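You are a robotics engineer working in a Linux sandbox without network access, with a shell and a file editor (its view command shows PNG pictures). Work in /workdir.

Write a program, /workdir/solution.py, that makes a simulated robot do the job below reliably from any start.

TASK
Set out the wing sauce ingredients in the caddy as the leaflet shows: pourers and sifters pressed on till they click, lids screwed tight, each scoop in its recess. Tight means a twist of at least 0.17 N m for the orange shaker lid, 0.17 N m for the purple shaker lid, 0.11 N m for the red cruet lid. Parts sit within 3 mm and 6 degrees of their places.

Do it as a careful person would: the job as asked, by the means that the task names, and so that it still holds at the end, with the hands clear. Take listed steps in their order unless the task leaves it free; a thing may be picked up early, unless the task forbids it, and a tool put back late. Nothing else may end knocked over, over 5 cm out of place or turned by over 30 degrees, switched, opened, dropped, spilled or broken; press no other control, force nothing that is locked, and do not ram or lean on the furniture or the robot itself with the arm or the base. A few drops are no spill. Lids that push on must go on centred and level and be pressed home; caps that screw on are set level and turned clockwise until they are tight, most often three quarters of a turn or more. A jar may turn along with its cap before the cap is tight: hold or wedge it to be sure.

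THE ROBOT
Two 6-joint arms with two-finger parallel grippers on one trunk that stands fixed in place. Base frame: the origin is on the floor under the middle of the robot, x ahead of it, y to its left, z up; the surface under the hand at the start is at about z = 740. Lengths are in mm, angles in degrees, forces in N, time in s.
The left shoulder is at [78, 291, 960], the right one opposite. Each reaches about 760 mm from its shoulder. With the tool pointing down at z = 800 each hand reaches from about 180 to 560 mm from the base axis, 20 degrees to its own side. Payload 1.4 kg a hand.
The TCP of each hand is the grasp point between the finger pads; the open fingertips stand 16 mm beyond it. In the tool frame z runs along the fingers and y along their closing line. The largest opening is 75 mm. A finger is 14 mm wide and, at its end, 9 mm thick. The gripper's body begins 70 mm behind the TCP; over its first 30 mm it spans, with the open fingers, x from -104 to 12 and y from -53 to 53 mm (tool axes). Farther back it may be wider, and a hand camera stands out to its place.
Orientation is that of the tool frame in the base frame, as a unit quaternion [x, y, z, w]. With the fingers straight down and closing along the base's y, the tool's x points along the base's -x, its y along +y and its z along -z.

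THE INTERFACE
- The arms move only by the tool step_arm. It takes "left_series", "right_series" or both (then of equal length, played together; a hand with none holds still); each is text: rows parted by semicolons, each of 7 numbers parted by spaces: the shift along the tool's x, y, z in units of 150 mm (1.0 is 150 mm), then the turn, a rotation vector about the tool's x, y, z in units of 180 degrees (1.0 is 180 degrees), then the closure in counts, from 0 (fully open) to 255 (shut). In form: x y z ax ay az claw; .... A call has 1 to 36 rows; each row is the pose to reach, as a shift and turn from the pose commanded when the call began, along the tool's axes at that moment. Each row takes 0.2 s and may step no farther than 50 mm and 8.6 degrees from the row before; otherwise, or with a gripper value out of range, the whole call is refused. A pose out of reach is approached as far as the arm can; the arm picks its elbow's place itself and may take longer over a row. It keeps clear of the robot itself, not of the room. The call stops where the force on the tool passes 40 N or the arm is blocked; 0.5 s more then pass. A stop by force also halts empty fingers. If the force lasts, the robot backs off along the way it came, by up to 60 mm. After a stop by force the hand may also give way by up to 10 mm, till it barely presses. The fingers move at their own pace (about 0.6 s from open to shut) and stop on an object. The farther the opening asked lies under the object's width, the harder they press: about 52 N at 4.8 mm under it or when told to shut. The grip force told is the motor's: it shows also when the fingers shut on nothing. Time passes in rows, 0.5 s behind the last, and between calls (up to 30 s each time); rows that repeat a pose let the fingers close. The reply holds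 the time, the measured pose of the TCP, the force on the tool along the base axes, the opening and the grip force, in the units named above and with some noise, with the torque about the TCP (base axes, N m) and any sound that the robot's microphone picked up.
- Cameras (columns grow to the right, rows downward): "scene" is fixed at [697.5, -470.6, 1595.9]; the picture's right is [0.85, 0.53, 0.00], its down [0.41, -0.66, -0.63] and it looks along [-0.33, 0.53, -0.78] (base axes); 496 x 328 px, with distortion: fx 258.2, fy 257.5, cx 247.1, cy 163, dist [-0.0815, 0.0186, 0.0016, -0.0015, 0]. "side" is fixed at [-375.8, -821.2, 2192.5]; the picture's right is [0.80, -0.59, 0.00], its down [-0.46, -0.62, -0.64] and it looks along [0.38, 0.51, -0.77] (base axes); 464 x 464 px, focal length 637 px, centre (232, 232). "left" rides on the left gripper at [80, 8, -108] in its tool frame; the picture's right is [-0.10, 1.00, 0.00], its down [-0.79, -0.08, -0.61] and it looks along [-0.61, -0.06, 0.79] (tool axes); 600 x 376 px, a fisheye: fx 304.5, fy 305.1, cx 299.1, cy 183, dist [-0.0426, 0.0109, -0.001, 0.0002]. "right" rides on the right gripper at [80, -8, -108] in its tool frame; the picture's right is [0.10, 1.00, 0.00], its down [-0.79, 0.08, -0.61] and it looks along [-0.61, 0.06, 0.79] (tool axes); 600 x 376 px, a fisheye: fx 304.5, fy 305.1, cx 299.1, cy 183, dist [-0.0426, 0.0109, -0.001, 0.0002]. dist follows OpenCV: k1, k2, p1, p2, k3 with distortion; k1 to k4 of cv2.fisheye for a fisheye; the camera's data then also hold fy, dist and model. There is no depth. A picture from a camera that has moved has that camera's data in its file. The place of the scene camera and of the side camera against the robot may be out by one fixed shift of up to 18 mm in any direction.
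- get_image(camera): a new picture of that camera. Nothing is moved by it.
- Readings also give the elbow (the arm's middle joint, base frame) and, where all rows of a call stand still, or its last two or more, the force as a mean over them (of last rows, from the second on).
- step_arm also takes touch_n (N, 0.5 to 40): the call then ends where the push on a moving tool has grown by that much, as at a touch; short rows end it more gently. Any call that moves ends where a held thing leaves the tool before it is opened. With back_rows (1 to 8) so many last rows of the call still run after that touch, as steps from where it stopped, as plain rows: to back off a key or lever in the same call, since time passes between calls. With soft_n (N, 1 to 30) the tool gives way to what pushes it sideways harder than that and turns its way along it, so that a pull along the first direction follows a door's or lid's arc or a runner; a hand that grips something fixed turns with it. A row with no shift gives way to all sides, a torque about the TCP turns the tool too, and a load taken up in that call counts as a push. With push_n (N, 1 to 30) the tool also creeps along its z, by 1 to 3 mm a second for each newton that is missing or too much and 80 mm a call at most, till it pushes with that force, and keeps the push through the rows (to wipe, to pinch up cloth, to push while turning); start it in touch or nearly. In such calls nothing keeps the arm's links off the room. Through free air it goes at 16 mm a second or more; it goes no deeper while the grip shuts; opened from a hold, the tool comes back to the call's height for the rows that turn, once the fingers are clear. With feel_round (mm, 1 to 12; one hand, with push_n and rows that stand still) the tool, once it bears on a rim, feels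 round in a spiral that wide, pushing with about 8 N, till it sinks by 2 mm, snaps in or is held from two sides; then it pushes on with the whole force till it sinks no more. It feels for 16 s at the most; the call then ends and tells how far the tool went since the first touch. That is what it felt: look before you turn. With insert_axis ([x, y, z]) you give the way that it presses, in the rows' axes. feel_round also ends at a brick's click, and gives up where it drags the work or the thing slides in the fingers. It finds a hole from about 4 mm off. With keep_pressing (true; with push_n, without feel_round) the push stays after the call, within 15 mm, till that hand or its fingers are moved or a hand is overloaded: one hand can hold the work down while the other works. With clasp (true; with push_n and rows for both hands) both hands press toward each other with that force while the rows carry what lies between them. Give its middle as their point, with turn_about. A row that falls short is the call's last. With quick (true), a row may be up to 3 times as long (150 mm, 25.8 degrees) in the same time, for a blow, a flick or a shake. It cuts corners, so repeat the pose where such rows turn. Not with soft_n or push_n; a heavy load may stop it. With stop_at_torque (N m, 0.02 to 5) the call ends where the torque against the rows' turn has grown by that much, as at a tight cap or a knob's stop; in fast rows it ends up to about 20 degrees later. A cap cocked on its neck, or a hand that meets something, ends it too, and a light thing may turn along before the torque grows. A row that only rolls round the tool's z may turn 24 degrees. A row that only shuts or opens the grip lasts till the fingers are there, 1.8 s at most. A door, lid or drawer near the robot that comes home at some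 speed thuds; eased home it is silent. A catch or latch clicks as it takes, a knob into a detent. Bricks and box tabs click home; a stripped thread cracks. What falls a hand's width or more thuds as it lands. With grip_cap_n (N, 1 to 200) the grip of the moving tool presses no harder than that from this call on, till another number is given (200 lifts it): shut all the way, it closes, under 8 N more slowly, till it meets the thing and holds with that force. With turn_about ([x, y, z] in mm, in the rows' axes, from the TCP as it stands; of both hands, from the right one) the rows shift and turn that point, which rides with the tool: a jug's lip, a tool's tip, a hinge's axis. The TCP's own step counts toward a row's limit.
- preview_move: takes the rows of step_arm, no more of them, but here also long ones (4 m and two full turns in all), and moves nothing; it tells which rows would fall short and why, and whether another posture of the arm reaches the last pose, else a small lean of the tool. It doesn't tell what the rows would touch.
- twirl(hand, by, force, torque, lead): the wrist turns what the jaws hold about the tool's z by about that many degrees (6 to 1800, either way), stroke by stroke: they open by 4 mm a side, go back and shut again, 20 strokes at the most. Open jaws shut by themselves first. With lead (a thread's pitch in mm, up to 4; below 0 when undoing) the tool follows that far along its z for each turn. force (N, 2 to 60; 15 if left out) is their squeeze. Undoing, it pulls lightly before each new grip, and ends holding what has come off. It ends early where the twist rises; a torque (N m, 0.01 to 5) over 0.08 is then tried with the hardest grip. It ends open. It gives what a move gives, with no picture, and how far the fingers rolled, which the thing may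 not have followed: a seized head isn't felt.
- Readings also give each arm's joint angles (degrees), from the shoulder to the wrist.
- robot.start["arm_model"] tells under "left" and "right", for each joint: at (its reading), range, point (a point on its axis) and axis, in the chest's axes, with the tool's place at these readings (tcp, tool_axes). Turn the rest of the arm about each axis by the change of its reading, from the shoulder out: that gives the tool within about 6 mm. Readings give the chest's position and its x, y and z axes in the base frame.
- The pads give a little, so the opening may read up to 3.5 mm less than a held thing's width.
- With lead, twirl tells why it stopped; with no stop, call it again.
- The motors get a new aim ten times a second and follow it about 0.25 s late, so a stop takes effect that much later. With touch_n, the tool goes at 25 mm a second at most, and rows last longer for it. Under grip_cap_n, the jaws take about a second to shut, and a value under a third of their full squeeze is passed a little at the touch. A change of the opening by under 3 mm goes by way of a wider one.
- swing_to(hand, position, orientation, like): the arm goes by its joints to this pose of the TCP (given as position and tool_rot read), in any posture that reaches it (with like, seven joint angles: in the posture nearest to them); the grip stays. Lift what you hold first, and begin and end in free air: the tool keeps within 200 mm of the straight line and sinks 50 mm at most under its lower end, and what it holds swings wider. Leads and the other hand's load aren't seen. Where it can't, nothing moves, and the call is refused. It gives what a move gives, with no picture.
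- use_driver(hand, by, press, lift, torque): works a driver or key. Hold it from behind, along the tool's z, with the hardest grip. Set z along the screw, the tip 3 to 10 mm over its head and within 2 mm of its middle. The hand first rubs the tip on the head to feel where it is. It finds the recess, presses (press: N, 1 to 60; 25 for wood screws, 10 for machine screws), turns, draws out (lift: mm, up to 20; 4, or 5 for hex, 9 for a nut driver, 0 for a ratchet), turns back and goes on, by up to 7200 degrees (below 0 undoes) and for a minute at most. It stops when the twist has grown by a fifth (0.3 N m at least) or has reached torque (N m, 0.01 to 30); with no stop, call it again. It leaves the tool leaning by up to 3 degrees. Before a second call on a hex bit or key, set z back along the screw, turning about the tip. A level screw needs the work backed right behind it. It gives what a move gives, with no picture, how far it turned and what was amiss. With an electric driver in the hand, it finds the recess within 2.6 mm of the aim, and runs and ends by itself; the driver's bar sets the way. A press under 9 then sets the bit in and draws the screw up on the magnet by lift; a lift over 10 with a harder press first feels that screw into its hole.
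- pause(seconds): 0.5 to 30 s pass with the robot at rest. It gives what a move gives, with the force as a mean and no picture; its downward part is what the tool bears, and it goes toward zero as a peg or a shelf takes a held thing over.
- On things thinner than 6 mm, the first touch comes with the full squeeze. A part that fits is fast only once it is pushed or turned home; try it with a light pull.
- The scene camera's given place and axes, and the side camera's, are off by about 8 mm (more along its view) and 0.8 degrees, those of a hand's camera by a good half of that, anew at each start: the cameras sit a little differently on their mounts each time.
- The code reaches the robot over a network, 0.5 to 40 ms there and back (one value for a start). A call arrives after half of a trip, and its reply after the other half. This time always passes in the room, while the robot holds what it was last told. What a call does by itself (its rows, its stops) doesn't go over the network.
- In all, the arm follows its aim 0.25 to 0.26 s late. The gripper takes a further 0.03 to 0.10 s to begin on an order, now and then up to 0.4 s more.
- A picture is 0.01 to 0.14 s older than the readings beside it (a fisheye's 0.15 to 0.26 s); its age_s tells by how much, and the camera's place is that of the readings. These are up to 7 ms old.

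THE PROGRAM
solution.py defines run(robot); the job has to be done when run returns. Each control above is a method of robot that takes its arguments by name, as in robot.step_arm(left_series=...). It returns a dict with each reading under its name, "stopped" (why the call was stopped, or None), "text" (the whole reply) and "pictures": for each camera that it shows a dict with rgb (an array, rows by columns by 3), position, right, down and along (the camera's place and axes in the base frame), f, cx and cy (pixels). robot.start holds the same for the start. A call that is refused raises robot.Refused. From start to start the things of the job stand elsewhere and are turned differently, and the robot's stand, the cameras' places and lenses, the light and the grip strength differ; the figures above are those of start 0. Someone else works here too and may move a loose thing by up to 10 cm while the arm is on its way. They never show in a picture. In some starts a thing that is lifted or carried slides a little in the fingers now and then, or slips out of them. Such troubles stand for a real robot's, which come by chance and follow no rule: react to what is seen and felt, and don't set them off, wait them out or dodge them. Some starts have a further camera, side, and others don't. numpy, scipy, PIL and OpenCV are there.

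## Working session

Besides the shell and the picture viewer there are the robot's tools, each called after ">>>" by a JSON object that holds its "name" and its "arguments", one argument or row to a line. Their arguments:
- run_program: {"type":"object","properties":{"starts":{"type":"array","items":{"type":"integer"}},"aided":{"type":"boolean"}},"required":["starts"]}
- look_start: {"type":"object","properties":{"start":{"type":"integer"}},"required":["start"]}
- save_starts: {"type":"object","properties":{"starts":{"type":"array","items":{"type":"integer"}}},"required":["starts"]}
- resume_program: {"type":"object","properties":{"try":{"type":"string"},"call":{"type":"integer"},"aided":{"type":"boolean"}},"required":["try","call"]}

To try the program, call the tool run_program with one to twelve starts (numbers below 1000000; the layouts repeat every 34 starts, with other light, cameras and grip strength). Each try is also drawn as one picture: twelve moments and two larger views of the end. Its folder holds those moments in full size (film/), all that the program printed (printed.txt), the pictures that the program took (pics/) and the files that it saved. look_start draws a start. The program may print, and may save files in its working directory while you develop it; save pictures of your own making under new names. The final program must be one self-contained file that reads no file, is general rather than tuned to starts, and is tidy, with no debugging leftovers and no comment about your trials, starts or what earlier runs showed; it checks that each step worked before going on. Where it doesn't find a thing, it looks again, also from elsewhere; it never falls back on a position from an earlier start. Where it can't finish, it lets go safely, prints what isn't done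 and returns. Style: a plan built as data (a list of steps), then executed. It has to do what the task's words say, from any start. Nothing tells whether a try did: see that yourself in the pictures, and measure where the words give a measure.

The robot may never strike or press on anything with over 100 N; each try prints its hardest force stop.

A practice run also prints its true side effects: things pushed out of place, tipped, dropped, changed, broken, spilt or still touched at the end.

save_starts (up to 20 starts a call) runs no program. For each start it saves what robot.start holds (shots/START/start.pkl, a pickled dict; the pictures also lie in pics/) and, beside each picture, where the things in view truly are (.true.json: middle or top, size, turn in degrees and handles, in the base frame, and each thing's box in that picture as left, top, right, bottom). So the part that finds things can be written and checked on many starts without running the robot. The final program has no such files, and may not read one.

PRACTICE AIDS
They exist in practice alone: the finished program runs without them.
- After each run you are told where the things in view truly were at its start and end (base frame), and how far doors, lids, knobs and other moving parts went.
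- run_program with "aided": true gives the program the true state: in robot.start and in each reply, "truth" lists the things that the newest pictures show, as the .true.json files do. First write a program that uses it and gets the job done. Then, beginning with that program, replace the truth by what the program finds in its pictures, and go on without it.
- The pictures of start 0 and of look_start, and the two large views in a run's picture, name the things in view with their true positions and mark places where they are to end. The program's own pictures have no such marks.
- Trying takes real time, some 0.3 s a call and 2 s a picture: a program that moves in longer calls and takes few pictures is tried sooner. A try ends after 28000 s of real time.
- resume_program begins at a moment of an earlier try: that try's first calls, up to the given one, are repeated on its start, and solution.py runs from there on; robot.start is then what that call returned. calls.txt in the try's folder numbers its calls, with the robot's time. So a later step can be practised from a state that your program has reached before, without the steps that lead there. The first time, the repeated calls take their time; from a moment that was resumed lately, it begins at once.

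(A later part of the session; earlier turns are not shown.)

```bash
cd /workdir; cat src/06_room.py
```

```text
# ---------------------------------------------------------------------------- the room

TABLE_LOW, TABLE_HIGH = np.array([150.0, -540.0]), np.array([810.0, 780.0])
TALLEST = 135.0


def table_points(pitch):
    xs, ys = (np.arange(low, high, pitch) for low, high in zip(TABLE_LOW + pitch / 2, TABLE_HIGH))
    return np.stack(np.meshgrid(xs, ys, TABLE_Z), -1).reshape(-1, 3)


class Room:
    """Where things are. What stands in the caddy is kept in the caddy's frame and moves with it.

    fast names the things that are pressed or screwed on. missed lists the (name, place) pairs where a thing
    was expected in vain, barred the (hand, tool pose) pairs that have led to a setback in the step at hand.
    """

    def __init__(self, calibration):
        self.calibration = calibration
        self.loose, self.seated, self.fast = {}, {}, set()
        self.trays, self.leaflet, self.vacated, self.missed, self.barred = [], None, [], [], []

    @property
    def caddy(self):
        return self.calibration.caddy

    def frames(self, skip=()):
        known = {**self.loose, **{name: self.caddy @ frame for name, frame in self.seated.items()}}
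        return {name: frame for name, frame in known.items() if name not in skip}

    def forget(self, name):
        self.loose.pop(name, None)
        self.seated.pop(name, None)

    def lose(self, name, place):
        if name not in self.fast:
            self.forget(name)
            self.missed.append((name, place))

    def missed_at(self, name):
        return np.reshape([place for other, place in self.missed if other == name], (-1, 3))

    def has_fallen(self, name):
        return name in self.loose and is_fallen(self.loose[name])

    def stack(self, frame):
        """The seated things on one upright with this frame."""
        return [name for name, seat in self.seated.items() if norm((self.caddy @ seat - frame)[:2, 3]) < 15]

    def imagine(self, seats):
        """The room as it will be with these things (name: frame in the caddy) seated too."""
        later = copy(self)
        later.loose = {name: frame for name, frame in self.loose.items() if name not in seats}
        later.seated = {**seats, **self.seated}
        return later

    def floors(self):
        return ([(pose(), Block(3000, 3000, 0, 0, TABLE_Z)), (self.caddy, CADDY_BLOCKS[0])]
                + [(tray, TRAY_FLOOR) for tray in self.trays])

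    def level(self, places):
        """The height of the surface under each place."""
        under = np.concatenate([places[..., :2], np.full(places.shape[:-1] + (1,), TABLE_Z)], -1)
        return np.max([np.where(block.distance(apply(inverse(frame), under)) < 0.01, frame[2, 3] + block.high, 0)
                       for frame, block in self.floors()], 0)

    def stand(self, kind, frame):
        """A measured pose, set on the surface under it. Only a scoop or a fallen thing may lie aslant."""
        yaw, pitch = np.degrees(np.arctan2([frame[1, 0], frame[2, 1]], [frame[0, 0], frame[2, 2]]))
        height = self.level(apply(frame, 0.3 * kind.top * UP)) + (kind.righting.width / 2 if is_fallen(frame) else 0)
        return pose(rz(yaw) @ rx(pitch if is_fallen(frame) or kind.family == "scoop" else 0), [*frame[:2, 3], height])

    def put(self, name, frame):
        self.forget(name)
        self.loose[name] = self.stand(KINDS[name], frame)

    def card(self):
        """The leaflet; while it is not found, all the room that it may take."""
        foot, width = (shift(560, 0, TABLE_Z), 3000) if self.leaflet is None else (self.leaflet, CARD_WIDTH + 8)
        return foot @ pose(ry(CARD_LEAN)), Block(200, width, 0, -100, CARD_HEIGHT + 5, x=98)

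    def things(self, skip=()):
        return [(frame, block) for name, frame in self.frames(skip).items() for block in KINDS[name].solids]

    def rims(self):
        return [(tray, TRAY_RIM) for tray in self.trays]

    def walls(self, skip=()):
        """All that stands up from the floors."""
        return self.rims() + [self.card(), (self.caddy, CADDY_BLOCKS[1])] + self.things(skip)

    def obstacles(self, skip=()):
        return self.floors() + self.walls(skip)

    def overhead(self):
        """Obstacles for an arm that can't be sure where things stand."""
        return self.walls() + [(pose(), Block(3000, 3000, 0, 0, TABLE_Z + TALLEST))]

    def may_hold(self, kind, places, on_caddy):
        """Whether a thing is to be looked for at these places: not where it was missed twice, nor in a recess."""
        card, block = self.card()
        allowed = (block.distance(apply(inverse(card), places)) > 4) | (self.leaflet is None)
        for block in RECESSES if on_caddy else CADDY_BLOCKS:
            allowed &= block.distance(apply(inverse(self.caddy), places)) > (0 if on_caddy else 4)
        return allowed & ((norm(places[..., None, :2] - self.missed_at(kind.name)[:, :2]) < 15).sum(-1) < 2)

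    def cover(self, shot, skip=(), more=()):
        """Tells which points (camera's frame) lie behind something."""
        blocks = self.things(skip) + list(more) + [(pose(), ROBOT_BLOCKS[0])]

        def hidden(points):
            points, covered = apply(shot.camera, points), np.zeros(len(points), bool)
            for frame, block in blocks:
                back = inverse(frame)
                covered |= block.crosses(apply(back, shot.camera[:3, 3]), apply(back, points), 1.0)
            return covered
        return hidden


# ---------------------------------------------------------------------------- finding things

FOUND, SURE = 0.42, 0.64


def bamboo_colour(shots, caddy):
    """The deck's colour in one camera's pictures, where it has no glare."""
    deck = apply(caddy, [[x, y, DECK_Z] for x in range(-70, 150, 15) for y in (-70, -55, -40)])
    colours = np.vstack([sample(shot.rgb, shot.pixels(deck))[shot.quality(deck) > 0] for shot in shots])
    order = np.argsort(colours[:, 2] / colours[:, 0])
    return colours[order[len(order) // 10:len(order) // 2]].mean(0)


def likeness(kind, colours, bamboo):
    """How like the thing's colour these are, from 0 to 1; glare may pale it."""
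    best = 0
    for glare in (0.0, 0.15, 0.4):
        miss = np.log(np.maximum((colours + 8) / (bamboo + 8), 0.01) / (np.exp(kind.colour) + glare * np.array([1, 1.3, 2])))
        light = miss.mean(-1, keepdims=True)
        best = np.maximum(best, (1 - 0.6 * glare) / (1 + ((miss - light) ** 2).sum(-1) / 0.12 + light[..., 0] ** 2 / 0.7))
    return best


def window(shot, pitch, least):
    """A raster over the part of the table that a picture shows well."""
    points = table_points(30)
    shown = points[shot.quality(points) > least, :2]
    return Grid(shown.min(0) - 30, shown.max(0) + 30, pitch) if len(shown) else None


def distinct(hints, apart, count):
    """The best supported places among (score, frame) hints from several pictures."""
    chosen, places = [], np.array([frame[:2, 3] for _, frame in hints]).reshape(-1, 2)
    scores = np.array([score for score, _ in hints])
    backing = [score + 0.3 * np.sort(scores[norm(places - place) < apart])[-4:].sum() for score, place in zip(scores, places)]
    for index in np.argsort(backing)[::-1]:
        if all(norm(places[index] - frame[:2, 3]) > apart for frame in chosen) and len(chosen) < count:
            chosen.append(hints[index][1])
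    return chosen


def examine(model, points, frame, sigma, shots, judge=lambda shot, frame: 1.0):
    """How well the pictures that show a place best bear out a model there, and the pose they give it."""
    views = sorted(((shot.quality(apply(frame, points)).mean(), k) for k, shot in enumerate(shots)), reverse=True)
    results = []
    for quality, index in views[:4]:
        shot = shots[index]
        if len(results) == 2 and max(results[0][0], results[1][0]) < 0.3:
            break
        if quality > max(0.15, 0.4 * views[0][0]):
            fit = locate(shot, model, inverse(shot.camera) @ frame, sigma)
            found = shot.camera @ fit.frame
            results.append((fit.support * min(1, 2 * fit.seen) * judge(shot, found), quality, found))
    if not results:
        return 0.0, frame
    merits, qualities, frames = (np.array(column) for column in zip(*results))
    weights = qualities * (merits + 0.01) ** 3
    return (0.6 * merits.max() + 0.4 * merits @ qualities / (qualities.sum() + 0.1),
            frame @ from_twist(weights @ twist(inverse(frame) @ frames) / weights.sum()))


def find_furniture(room, shots):
    """Finds the two trays and the leaflet."""
    for model, height, yaws, count in ((tray_edges, 12, np.arange(0, 180, 4), 2), (leaflet_edges, 0, np.arange(-20, 21, 2), 1)):
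        edges, grid = model(1000 * UP), Grid(TABLE_LOW - 60, TABLE_HIGH + 60, 4.0)
        off_caddy = CADDY_BLOCKS[0].distance(apply(inverse(room.caddy), np.dstack([grid.xy, np.full(grid.shape, TABLE_Z)]))) > 20
        off_caddy &= (count == 2) | (grid.xy[..., 0] > room.caddy[0, 3] + 100)
        hints = [hint for shot in shots
                 for hint in sweep(shot, edges[edges.places[:, 2] == height], grid, TABLE_Z, yaws, 1.2, 3, off_caddy)]
        sigma = np.array([7, 7 if count == 2 else 25, 3, 0.4, 0.4, 2])
        results = [examine(model, edges.places[edges.places[:, 2] < 100], frame, sigma, shots)
                   for frame in distinct(hints, 30, 8)]
        found = []
        for merit, frame in sorted(results, key=lambda result: -result[0]):
            if merit > 0.55 and len(found) < count and all(norm(frame[:2, 3] - other[:2, 3]) > 200 for other in found):
                found.append(on_table(frame))
        if count == 2:
            room.trays = found
        elif found:
            room.leaflet = found[0]


def hints_of(kind, shot, room, on_caddy, fallen=False):
    """Places in one picture with the thing's colour and its rims."""
    grid, body = window(shot, 1.6, 0.3), kind.drawn[0][0]
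    if grid is None:
        return []
    height = kind.righting.width / 2 if fallen else body.high
    colours = cv2.GaussianBlur(grid.view(shot, TABLE_Z + 3 + height)[0], (0, 0), body.width / 14)[::2, ::2]
    cells = np.dstack([grid.xy[::2, ::2], np.full(colours.shape[:2], TABLE_Z)])
    quality = shot.quality(cells.reshape(-1, 3) + [0, 0, kind.top / 2]).reshape(cells.shape[:2])
    favour = likeness(kind, colours, shot.bamboo) * room.may_hold(kind, cells, on_caddy) * np.minimum(quality / 0.4, 1)
    favour = cv2.resize(favour, grid.shape[::-1])
    if fallen:
        hints = sweep(shot, kind.lying_outline(), grid, TABLE_Z + 3, np.arange(0, 360, 10), 1.0, 3, favour)
        return [(score, frame @ kind.lying) for score, frame in hints]
    yaws = np.arange(0, 90, 15) if kind.period == 90 else [0]
    return sweep(shot, kind.rims(len(yaws) == 1), grid, TABLE_Z + 3, yaws, 0.6, 3, favour)


def merit_at(kind, frame, shots):
    """How well the pictures bear out a thing at about this frame, in edges and colour; and the pose they give it."""
    body, fallen = kind.drawn[0][0], is_fallen(frame)
    points = np.vstack([block.outline(6)[0] for block, _, _, _ in kind.drawn])
    patch = disc(0.65 * body.width, 0, (body.low + body.high) / 2 if fallen else body.high).outline(16)[0]

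    def judge(shot, found):
        colour = np.median(sample(shot.rgb, shot.pixels(apply(found, patch))), 0)
        return np.sqrt(likeness(kind, colour, shot.bamboo))
    sigma = [5, 5, 3, 3.0 if kind.family == "scoop" else 0.4, 0.4, 4 if kind.period else 0.01]
    return examine(kind.edges, points, frame, np.array([6, 3, 7, 3, 6, 0.01] if fallen else sigma), shots, judge)


def weigh_up(kind, hint, shots, room):
    """The merit of a hint, and the pose that the pictures give the thing there."""
    frame = room.stand(kind, hint)
    frames = [frame]
    if kind.period and not is_fallen(frame):
        extent = 110 * kind.period / 360 + 20
        grid = Grid(frame[:2, 3] - extent, frame[:2, 3] + extent, 1.6)
        near = np.exp(-norm(grid.xy - frame[:2, 3]) ** 2 / 200)
        best = sorted(shots, key=lambda shot: -shot.quality(apply(frame, kind.drawn[0][0].outline(6)[0])).mean())[:3]
        turns = [hint for shot in best for hint in
                 sweep(shot, kind.rims(False), grid, frame[2, 3], np.arange(0, kind.period, 5), 1.0, 1, near)]
        frames = [frame] if kind.period == 90 or not turns else []
        for _, turned in sorted(turns, key=lambda hint: -hint[0]):
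            if len(frames) < 2 and all(abs(wrap(yaw_of(turned) - yaw_of(other), kind.period)) > 10 for other in frames):
                frames.append(turned)
    return max((merit_at(kind, frame, shots) for frame in frames), key=lambda found: found[0])


def leads_on(kind, shots, room, on_caddy, fallen=False):
    """Yields (merit, frame) where the pictures seem to show a thing and no other one is known to be."""
    hints = [hint for shot in shots for hint in hints_of(kind, shot, room, on_caddy, fallen)]
    for hint in distinct(hints, 14, 6):
        merit, frame = weigh_up(kind, hint, shots, room)
        frame = room.stand(kind, frame)
        heart = apply(frame, 5 * UP)
        if merit > FOUND and all(block.distance(apply(inverse(at), heart)) > 4 for at, block in room.things()):
            yield merit, frame


def find_things(room, names, shots):
    """Enters those of these things into the room that the pictures show, no two at one place."""
    leads, places = [], []
    for row, name in enumerate(names):
        kind = KINDS[name]
        for merit, frame in leads_on(kind, shots, room, False):
            column = next((k for k, place in enumerate(places) if norm(place - frame[:3, 3]) < 22), len(places))
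            places[column:column + 1] = [frame[:3, 3]]
            leads.append((merit, row, column, frame))
            if merit > SURE - 0.08 * (kind.family == "bottle") and kind.family != "scoop":
                break
    merits, frames = np.zeros((len(names), len(places))), {}
    for merit, row, column, frame in sorted(leads, key=lambda lead: lead[0]):
        merits[row, column], frames[row, column] = merit - FOUND / 2, frame
    for row, column in zip(*linear_sum_assignment(merits, maximize=True)):
        if (row, column) in frames:
            room.put(names[row], frames[row, column])


def find_again(room, name, shots):
    """Enters a lost thing into the room, standing or fallen; tells whether the pictures show it."""
    kind = KINDS[name]
    leads = list(leads_on(kind, shots, room, True))
    if kind.righting and max([merit for merit, _ in leads] + [0]) < SURE:
        leads += leads_on(kind, shots, room, True, fallen=True)
    if leads:
        room.put(name, max(leads, key=lambda lead: lead[0])[1])
    return bool(leads)


def find_on_seat(room, name, seat, shots):
    """Enters a thing that was lost by its seat (caddy's frame), if the pictures show it there; tells whether."""
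    misses = norm((room.missed_at(name) - apply(room.caddy, seat[:3, 3]))[:, :2]) < 30
    if misses[-1:].any() and misses.sum() < 3:
        merit, frame = merit_at(KINDS[name], room.caddy @ seat, shots)
        if merit > FOUND:
            room.seated[name] = inverse(room.caddy) @ frame
    return name in room.seated
```

```bash
cd /workdir; cat src/07_crew.py src/08_holds.py
```

```text
# ---------------------------------------------------------------------------- moving and looking

CADDY_CORNERS = np.array([[x, y, DECK_Z] for x in (-150, 0, 150) for y in (-100, 100)], float)
VIEW_NOISE = np.diag(np.square([0.5, 0.5, 0.5, 0.1, 0.1, 0.1]))


class Crew:
    """The two arms, of which one works while the other waits aside, and what they know of the room."""

    def __init__(self, robot):
        self.calibration = Calibration()
        self.room = Room(self.calibration)
        self.arms = {hand: Arm(robot, hand, self.calibration) for hand in SIDE}
        self.rng = np.random.default_rng(0)
        self.parked, self.surveyed, self.bamboo = set(), False, {}
        self.arm, self.held, self.goal, self.caddy_lost = self.arms["right"], None, None, False

    def gaps(self, obstacles, tools):
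        """For each pose, how far the hand with what it carries is from the obstacles, and from the robot's body."""
        arm = self.arm
        opening = max(arm.opening, 75 * (1 - arm.closure / 255))
        load = block_balls(self.held.kind.solids, self.held.frame) if self.held else NO_LOAD
        return np.array([clearance(arm.hand, tools, np.vstack([hand_balls(opening), load]), obstacles),
                         body_clearance(self.calibration, arm.hand, tools, opening, load)])

    def go(self, tool, high=False):
        """Takes the hand, with what it carries, to a pose by a free way; if high, over all that may stand about."""
        arm, filled = self.arm, self.held is not None and self.held.kind.family == "bottle"
        gaps = partial(self.gaps, self.room.overhead() if high or not self.surveyed else self.room.obstacles())
        self.goal = arm.hand, tool
        for boldness in range(3) if reach_margin(arm.hand, tool) > -8 else ():
            way = Roadmap(arm.hand, np.array([arm.tool, tool]), gaps, filled, boldness).route()
            if way is not None:
                self.parked.discard(arm.hand)
                return arm.move(way, 140 if filled else 200)
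        raise Setback("there is no free way")

    def back_off(self):
        """Takes the hand a short straight way clear of what it may have touched."""
        arm, obstacles = self.arm, self.room.obstacles()
        home = unit((shoulder(arm.hand) - arm.tool[:3, 3]) * [1, 1, 0])
        for way in (40 * UP, 20 * UP, 30 * UP + 20 * home, (25, 0, 30), 25 * home, (30, 0, 0)):
            tools = np.concatenate([[arm.tool], between(arm.tool, shift(*way) @ arm.tool, 8)])
            margins = np.vstack([self.gaps(obstacles, tools), reach_margin(arm.hand, tools) + 10])
            if (margins > np.minimum(margins[:, :1] - 2, 8)).all():
                with suppress(Setback):
                    arm.move(tools[1:], 60)
                    break
        arm.moved = False

    def check_hold(self):
        if self.held is not None and abs(self.arm.opening - self.held.width) > 4:
            raise Setback("it slipped out of the fingers")

    def park(self, hand):
        if hand not in self.parked:
            self.arm, heading = self.arms[hand], 63 * SIDE[hand]
            self.go(tool_pose(shoulder(hand) + rz(heading) @ [250, 0, 40], heading, 0))
            self.parked.add(hand)

    def use(self, hand):
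        for other in SIDE:
            if other != hand:
                self.park(other)
        self.arm = self.arms[hand]
        return self.arm

    def viewpoints(self):
        """Poses high over the table, drawn by chance, and where each puts the camera."""
        hand = self.arm.hand
        stances = self.rng.uniform([170, -130, 890, -85, -25], [620, 680, 1120, 85, 45], (2500, 5))
        tools = tools_of(hand, stances * [1, SIDE[hand], 1, 1, 1])
        tools = tools[reach_margin(hand, tools) > 0]
        tools = tools[clearance(hand, tools, hand_balls(75), self.room.overhead()) > 30]
        tools = tools[body_clearance(self.calibration, hand, tools, 75) > 25]
        return tools, tools @ self.calibration.mount[hand]

    def look_from(self, tool):
        self.arm.closure = 0
        self.go(tool, high=self.arm.tool[2, 3] > TABLE_Z + TALLEST + 30)
        return self.arm.look()

    def see_caddy(self, shot, hidden=None):
        """Corrects the calibration by the caddy in a picture; gives the fit if it shows."""
        view, covariance = self.calibration.expect(shot)
        fit = locate(shot, caddy_edges, view, covariance + VIEW_NOISE, hidden)
        shot.caddy_absent = fit.seen > 0.3 and fit.support < 0.4
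        if fit.support < 0.56 or fit.seen < 0.08 or fit.surprise > 5:
            return None
        self.calibration.update(shot, fit)
        shot.camera = self.calibration.camera(shot.hand, shot.joints, shot.play)
        return fit

    def calibrate(self, sightings):
        """Looks at the caddy from postures that differ widely, and adds what it sees to the sightings."""
        arm, (tools, cameras) = self.arm, self.viewpoints()
        joints, shots, count = joints_for(arm.hand, tools), [], 0
        middle = table_points(60)[norm(table_points(60)[:, :2] - [420, 110]) < 260]
        while count < 6:
            if len(shots) == 14:
                raise Setback("the caddy is not in sight")
            shown = arm.lens.quality(apply(self.room.caddy, CADDY_CORNERS) if sightings else middle, cameras)
            shown = np.minimum(shown, 0.7).mean(1)
            novelty = np.min([norm((joints - shot.joints) * [2, 1, 1, 1, 1, 0.7]) for shot in shots] or [shown], 0)
            shot = self.look_from(tools[np.argmax(novelty * (shown > 0.85 * shown.max()))])
            shots.append(shot)
            fit = (count >= 2 and self.see_caddy(shot)) or find_caddy(shot)
            if fit is not None:
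                count += 1
                sightings.append((shot, fit))
                self.calibration.start_over(sightings)
        self.calibration.mount[arm.hand] = find_mount(shots)
        cover_gripper(arm.lens, self.calibration.mount[arm.hand])
        self.bring_up_to_date(shots)
        self.bamboo[arm.hand] = bamboo_colour(shots, self.room.caddy)
        return shots

    def bring_up_to_date(self, shots):
        for shot in shots:
            shot.camera = self.calibration.camera(shot.hand, shot.joints, shot.play)
            shot.bamboo = self.bamboo.get(shot.hand)
            cover_gripper(shot, self.calibration.mount[shot.hand])

    def scan(self, hand, points, shots, most):
        """Takes more pictures with a hand, till each of the points shows well in two."""
        arm, (tools, cameras) = self.use(hand), self.viewpoints()
        shown, chosen = np.minimum(arm.lens.quality(points, cameras), 0.7), []
        best = np.sort([np.zeros(len(points))] * 2 + [np.minimum(shot.quality(points), 0.7) for shot in shots], 0)[-2:]
        for _ in range(most):
            gains = (np.maximum(np.sqrt(shown) - np.sqrt(best[1]), 0) + 0.4 * np.maximum(shown - best[0], 0)).mean(1)
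            if chosen and gains.max() < 0.015:
                break
            chosen.append(gains.argmax())
            best = np.sort(np.vstack([best, shown[chosen[-1]]]), 0)[-2:]
        more = [self.look_from(tools[k]) for k in sorted(chosen, key=lambda k: SIDE[hand] * tools[k, 1, 3])]
        self.bring_up_to_date(more)
        return more

    def open_table(self, hand, beyond=0):
        """Points on a hand's half of the table round the caddy, but not on it."""
        points = table_points(30)
        ahead, aside = (points - self.room.caddy[:3, 3])[:, :2].T * [[1], [SIDE[hand]]]
        off_caddy = CADDY_BLOCKS[0].distance(apply(inverse(self.room.caddy), points)) > 0
        return points[off_caddy & (np.abs(ahead - 45) < 265 + beyond) & (aside > -30) & (aside < 530 + beyond)]

    def survey(self):
        """Calibrates both arms and finds all that stands on the table."""
        sightings, shots = [], []
        for hand in ("right", "left"):
            self.use(hand)
            shots += self.calibrate(sightings)
            self.bring_up_to_date(shots)
            shots += self.scan(hand, self.open_table(hand), shots, 6)
        find_furniture(self.room, shots)
        find_things(self.room, list(KINDS), shots)
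        for hand in ("left", "right") * 2:
            missing = [name for name in KINDS if name not in self.room.loose]
            if missing or len(self.room.trays) < 2 or self.room.leaflet is None:
                more = self.scan(hand, self.open_table(hand, 100), [], 5)
                shots = shots[-20:] + more
                if len(self.room.trays) < 2 or self.room.leaflet is None:
                    find_furniture(self.room, shots)
                find_things(self.room, missing, more)
        self.surveyed = True

    def search(self, name, seat):
        """Looks for a thing anew: round where it was last missed, on its seat if that is near, then all over."""
        room, points, hands, tours = self.room, table_points(25), list(SIDE), []
        for last in room.missed_at(name)[-1:]:
            hands.sort(key=lambda hand: norm(shoulder(hand) - last))
            tours = [(hands[0], points[norm((points - last)[:, :2]) < far], 3) for far in (130, 250)]
        for hand, area, most in tours + [(hand, self.open_table(hand, 100), 6) for hand in hands]:
            shots = self.scan(hand, area, [], most)
            if find_again(room, name, shots) or find_on_seat(room, name, seat, shots):
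                return
        raise Impasse("it is nowhere in sight")

    def cover(self, shot, name=""):
        """What hides the thing of this name in a picture; without a name, what hides the caddy."""
        more = [(raised(self.room.caddy, -1.5), block) for block in CADDY_BLOCKS] + self.room.rims() if name else []
        if self.held is not None and self.held.kind.name != name:
            more += [(self.arm.tool @ self.held.frame, block) for block in self.held.kind.solids]
        return self.room.cover(shot, [name], more)

    def look(self):
        """A picture by the hand at work, with the calibration corrected by the caddy in it."""
        shot = self.arm.look()
        hidden = self.cover(shot)
        if self.see_caddy(shot, hidden) is None and shot.quality(apply(self.room.caddy, CADDY_CORNERS)).max() > 0.3:
            before = self.calibration.covariance
            self.calibration.loosen(6, 2)
            if self.see_caddy(shot, hidden) is None:
                self.calibration.covariance = before
                if shot.caddy_absent and not self.caddy_lost:
                    self.caddy_lost = True
                    raise Setback("the caddy does not show where it should be")
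        return shot

    def refind_caddy(self):
        """Looks at the caddy from above, wherever it has gone."""
        tools, cameras = self.viewpoints()
        shown = np.minimum(self.arm.lens.quality(apply(self.room.caddy, 1.4 * CADDY_CORNERS), cameras), 0.7).mean(1)
        for tool in tools[np.argsort(-shown)[:20:5]]:
            shot = self.look_from(tool)
            fit = self.see_caddy(shot, self.cover(shot))
            if fit is None and (fit := find_caddy(shot)) is not None:
                found = shot.camera @ fit.frame
                self.calibration.state[-3:] = *found[:2, 3], yaw_of(found)
                self.calibration.loosen(20, 5)
                fit = self.see_caddy(shot, self.cover(shot))
            if fit is not None:
                self.caddy_lost = False
                return
        raise Setback("the caddy is not in sight")

    def see(self, shot, track, base, doubt=None, turns=(0,)):
        return track.see(shot, base, self.cover(shot, track.kind.name), doubt, turns)


class Track:
    """A thing's pose in some frame of reference, refined picture by picture.

    A doubt holds four deviations: sideways, upward, in lean and in yaw.
    """
    depth_noise, proof = 0.008, 0.08

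    def __init__(self, name, frame, doubt):
        self.kind, self.frame, self.fallen = KINDS[name], frame, is_fallen(frame)
        self.covariance, self.shown, self.support = self.spread(doubt), 0.0, 0.0

    def spread(self, doubt):
        sideways, upward, lean, yaw = doubt
        if self.fallen:
            return np.diag(np.square([sideways, upward, sideways, lean, yaw, 0.01]))
        return np.diag(np.square([sideways, sideways, upward, lean, lean, yaw if self.kind.period else 0.01]))

    def see(self, shot, base, hidden, doubt=None, turns=(0,)):
        """Tells whether the picture shows the thing.

        With a doubt or a covariance, it may have moved by that much, after one of the turns. That
        is believed only where the picture clearly speaks for it.
        """
        view = inverse(shot.camera) @ base @ self.frame
        prior, slack = self.covariance + self.spread((0.3, 0.3, 0.1, 0.2)), self.spread((0.6, 0.6, 0.1, 0.5))
        fit = unmoved = locate(shot, self.kind.edges, view, prior + slack, hidden)
        if doubt is not None:
            wide, points = doubt if np.ndim(doubt) == 2 else self.spread(doubt), self.kind.rims(False).places
            for turned in turns:
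                other = locate(shot, self.kind.edges, view @ pose(rz(turned)), prior + wide, hidden)
                other = locate(shot, self.kind.edges, other.frame, 0.1 * wide + slack, hidden)
                apart = norm(shot.project(apply(other.frame, points)) - shot.project(apply(unmoved.frame, points)))
                if other.support > max(fit.support, unmoved.support + self.proof) and apart.mean() > 1.5:
                    fit = other
            prior = prior if fit is unmoved else prior + wide
        self.shown, self.support = fit.seen, fit.support
        if fit.support < 0.48 or fit.seen < 0.2:
            return False
        ray = np.r_[inverse(fit.frame)[:3, 3], 0, 0, 0]
        noise = np.linalg.inv(fit.information / 2 + np.eye(6) / 400) + self.depth_noise ** 2 * np.outer(ray, ray)
        gain = prior @ np.linalg.inv(prior + noise)
        self.frame = self.frame @ from_twist(gain @ twist(inverse(view) @ fit.frame))
        self.covariance = prior - gain @ prior
        self.covariance = (self.covariance + self.covariance.T) / 2
        return True


class Held(Track):
    """A thing between the fingers, kept in the tool's frame. Its size says little about its distance."""
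    depth_noise, proof = 0.03, 0.12

    def __init__(self, track, arm, hold, was_loose):
        super().__init__(track.kind.name, track.frame, (0.5, 0.3, 0.3, 2))
        self.origin, self.was_loose = track.frame, was_loose
        self.width, self.opening, self.rise = arm.opening, hold.opening, hold.rise
        self.frame, self.covariance = inverse(arm.tool) @ track.frame, self.covariance + track.covariance
        self.frame[1, 3] -= apply(self.frame, hold.point)[1]

    def sliding(self):
        """How the thing may slide between the pads, as a covariance."""
        tool = inverse(self.frame)
        (x, y, z), pivot = tool[:3, :3].T, apply(tool, GRIP_POINT)
        ways = np.array([np.r_[x, 0, 0, 0], np.r_[z, 0, 0, 0], np.r_[np.radians(1) * np.cross(pivot, y), y]])
        return 25 * ways.T @ ways
# ---------------------------------------------------------------------------- choosing holds

SIGHT_BALLS = np.array([[80 * part, 0, 9 - 117 * part, 10 - 6 * part] for part in (0.25, 0.4, 0.55, 0.7)])
DETOUR, HOPELESS = 2.5, 15.0


def grip_pose(point, heading, tilt):
    """The tool with its pads round the upright through a point, and its fingertips level with that point."""
    tool, lean = tool_pose(np.zeros(3), heading, tilt), np.radians(tilt)
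    tool[..., :3, 3] = point + 7 * (np.cos(lean) + np.abs(np.sin(lean)))[..., None] * UP - apply(tool, GRIP_POINT)
    return tool


def least_gap(balls, obstacles):
    return min((block.distance(apply(inverse(frame), balls[:, :3])) - balls[:, 3]).min() for frame, block in obstacles)


@dataclass
class Hold:
    """One way to hold a thing: the tool's pose in its frame, how wide the hand opens for it, and how high it rises."""
    tool: np.ndarray
    point: np.ndarray
    width: float
    opening: float
    rise: float


@lru_cache(maxsize=None)
class Holds:
    """Every way to hold a thing that stands, or has fallen. Holds that its symmetry makes alike share a group."""

    def __init__(self, kind, fallen):
        rows = np.array([(*grip.point, grip.width, grip.cost, tilt, heading)
                         for grip in ([kind.righting] if fallen else kind.grips)
                         for tilt in grip.tilts for heading in grip.headings], float)
        tools = grip_pose(rows[:, :3], rows[:, 6], rows[:, 5])
        fits = [least_gap(hand_balls(width + 1.2), [(inverse(tool), block) for block in kind.solids]) > -0.3
                for tool, width in zip(tools, rows[:, 3])]
        rows, self.tools = rows[fits], tools[fits]
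        self.points, self.widths, self.costs = rows[:, :3], rows[:, 3], rows[:, 4]
        self.openings = self.widths + (16 if kind.family == "bottle" else 11)
        self.rises = kind.top - self.points[:, 2] + 25
        rows[:, 6] %= kind.period or 1
        self.groups = np.unique(rows, axis=0, return_inverse=True)[1].ravel()

    def __getitem__(self, index):
        return Hold(*(column[index] for column in (self.tools, self.points, self.widths, self.openings, self.rises)))

    def leg(self, taking, leaving):
        """The cost of each hold (last axis) for taking the thing up at one place and leaving it at another."""
        best = np.full((self.groups.max() + 1,) + leaving.shape[:-1], np.inf)
        np.minimum.at(best, self.groups, leaving.T)
        return taking + best[self.groups].T


def strain(room, hand, tools, openings, skip, exacting=False, slack=0.0):
    """How awkward each tool pose is; infinite where the arm can't take it, even with this much slack."""
    reach = np.minimum(reach_margin(hand, tools), reach_margin(hand, raised(tools, 50)))
    reach[np.abs(tools[:, 2, 1]) > 0.16] = -99
    costs, openings = np.full(len(tools), np.inf), np.broadcast_to(openings, len(tools))
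    for opening in np.unique(openings[reach > -3.5 - slack]):
        chosen = (reach > -3.5 - slack) & (openings == opening)
        able, balls = tools[chosen], hand_balls(opening, FINGER_BALLS[:4] - [0, 5.5, 0, 0])
        tips = apply(able, balls[:2, :3])[..., 2].min() - balls[0, 3]
        steps = [(frame, block) for frame, block in room.floors() if frame[2, 3] + block.high > tips + 5]
        gap = np.minimum(clearance(hand, able, balls, room.walls(skip) + steps, 25.0),
                         clearance(hand, able, BODY_BALLS, room.floors(), 25.0) + 2)
        body = body_clearance(room.calibration, hand, able, opening)
        sight = clearance(hand, able, SIGHT_BALLS, room.things(skip) + [(room.caddy, CADDY_BLOCKS[1])], 0.0)
        heading, tilt = stance_of(hand, able)[:, 3:].T
        costs[chosen] = (np.where(np.minimum(gap - 1, body + 8) > -slack, 50 / (np.maximum(gap, 0) + 2) ** 2, np.inf)
                         + 2 * (np.maximum(15 - body, 0) / 15) ** 2 + 1.5 * np.clip(-sight / 8, 0, 1)
                         + (np.maximum(6 - reach[chosen], 0) / 8) ** 2 + 0.3 * (heading / 90) ** 2
                         + (1.5 if exacting else 0.6) * ((tilt - 8) / 45) ** 2)
    for barred in (tool for barred_hand, tool in room.barred if barred_hand == hand):
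        costs += 2 * np.exp(-(((tools - barred)[:, :3] / [0.6, 0.6, 0.6, 80]) ** 2).sum((1, 2)))
    return costs


def holds_on(room, name):
    return Holds(KINDS[name], room.has_fallen(name))


def hold_costs(room, name, frame, exacting=False, hands=SIDE):
    """For each hand, the cost of each hold on a thing at this frame; exacting where it has to fit there."""
    holds, skip = holds_on(room, name), [name] + room.stack(frame)
    return np.array([strain(room, hand, frame @ holds.tools, holds.openings, skip, exacting)
                     + holds.costs * (5 if exacting else 1) for hand in hands])


def free_spots(room, name, rng, for_long=False):
    """Frames at which a thing can wait: on the deck, on the trays, or where another one stood."""
    kind, walls = KINDS[name], room.walls([name]) + [(shift(20, 0, 0), ROBOT_BLOCKS[0])]
    recesses = [(room.caddy, block) for block in RECESSES]
    feet = np.vstack([replace(block, high=-1).outline(8)[0] for block in kind.solids if block.low == 0])
    areas = [apply(room.caddy, rng.uniform([-140, -70, 0], [140, -10, 0], (250, 3)))]
    if for_long and kind.family == "scoop":
        areas = [[]]
    areas += [apply(tray, rng.uniform([-130, -90, 0], [130, 90, 0], (60, 3))) for tray in room.trays]
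    if kind.family != "scoop" and room.vacated:
        areas.append(np.array(room.vacated))
    spots = []
    for places, most in zip(areas, (20, 10, 10, 6)):
        found = []
        for place in places:
            frame = pose(rz(rng.uniform(0, kind.period)), [*place[:2], room.level(place)])
            under = apply(frame, feet)
            if (len(found) < most and (room.level(under) == frame[2, 3]).all()
                    and least_gap(np.c_[under, np.zeros(len(under))], recesses) > 4
                    and least_gap(block_balls(kind.solids, frame), walls) > 10):
                found.append(frame)
        spots += found
    return spots


def choose_way(room, name, leaving, rng, later=None):
    """The cheapest (cost, hand, spot) to get a thing to where its holds cost this much.

    spot is where it has to be set down on the way, or None. With later, it waits there till the
    room is like that. A fallen thing is first stood up.
    """
    holds, taking, fallen = holds_on(room, name), hold_costs(room, name, room.frames()[name]), room.has_fallen(name)
    direct = holds.leg(taking, leaving).min(1) + (np.inf if later or fallen else 0)
    best = direct.min(), list(SIDE)[direct.argmin()], None
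    for bearable in (2, 4, 6) if np.isfinite(taking.min()) else ():
        for spot in free_spots(room, name, rng, later is not None) if best[0] > DETOUR + bearable else ():
            there = hold_costs(room, name, spot)
            first = holds.leg(taking, there).min(1)
            cost = first.min() + DETOUR
            if cost < best[0] and not fallen:
                cost += holds.leg(hold_costs(later, name, spot) if later else there, leaving).min()
            if cost < best[0]:
                best = cost, list(SIDE)[first.argmin()], spot
    return best


def choose_strokes(room, name):
    """The cheapest (cost, hand, tilt, first heading, last heading) for turning a seated lid clockwise."""
    kind, frame = KINDS[name], room.frames()[name]
    point, best = apply(frame, kind.grips[0].point), (np.inf,)
    for hand in SIDE:
        headings = bearing(hand, point) + np.arange(-100, 101, 5)
        tools = grip_pose(point, *np.meshgrid(headings, TILTS))
        costs = strain(room, hand, tools.reshape(-1, 4, 4), kind.grips[0].width + 11, room.stack(frame), True)
        for span in (20, 30, 40, 60, 80, 100, 120):
            worst = sliding_window_view(costs.reshape(len(TILTS), -1), span // 5 + 1, 1).max(-1) + 80 / span
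            row, column = np.unravel_index(worst.argmin(), worst.shape)
            best = min(best, (worst.min(), hand, TILTS[row], headings[column] + span, headings[column]))
    if not np.isfinite(best[0]):
        raise Impasse("no hand can turn it")
    return best
```

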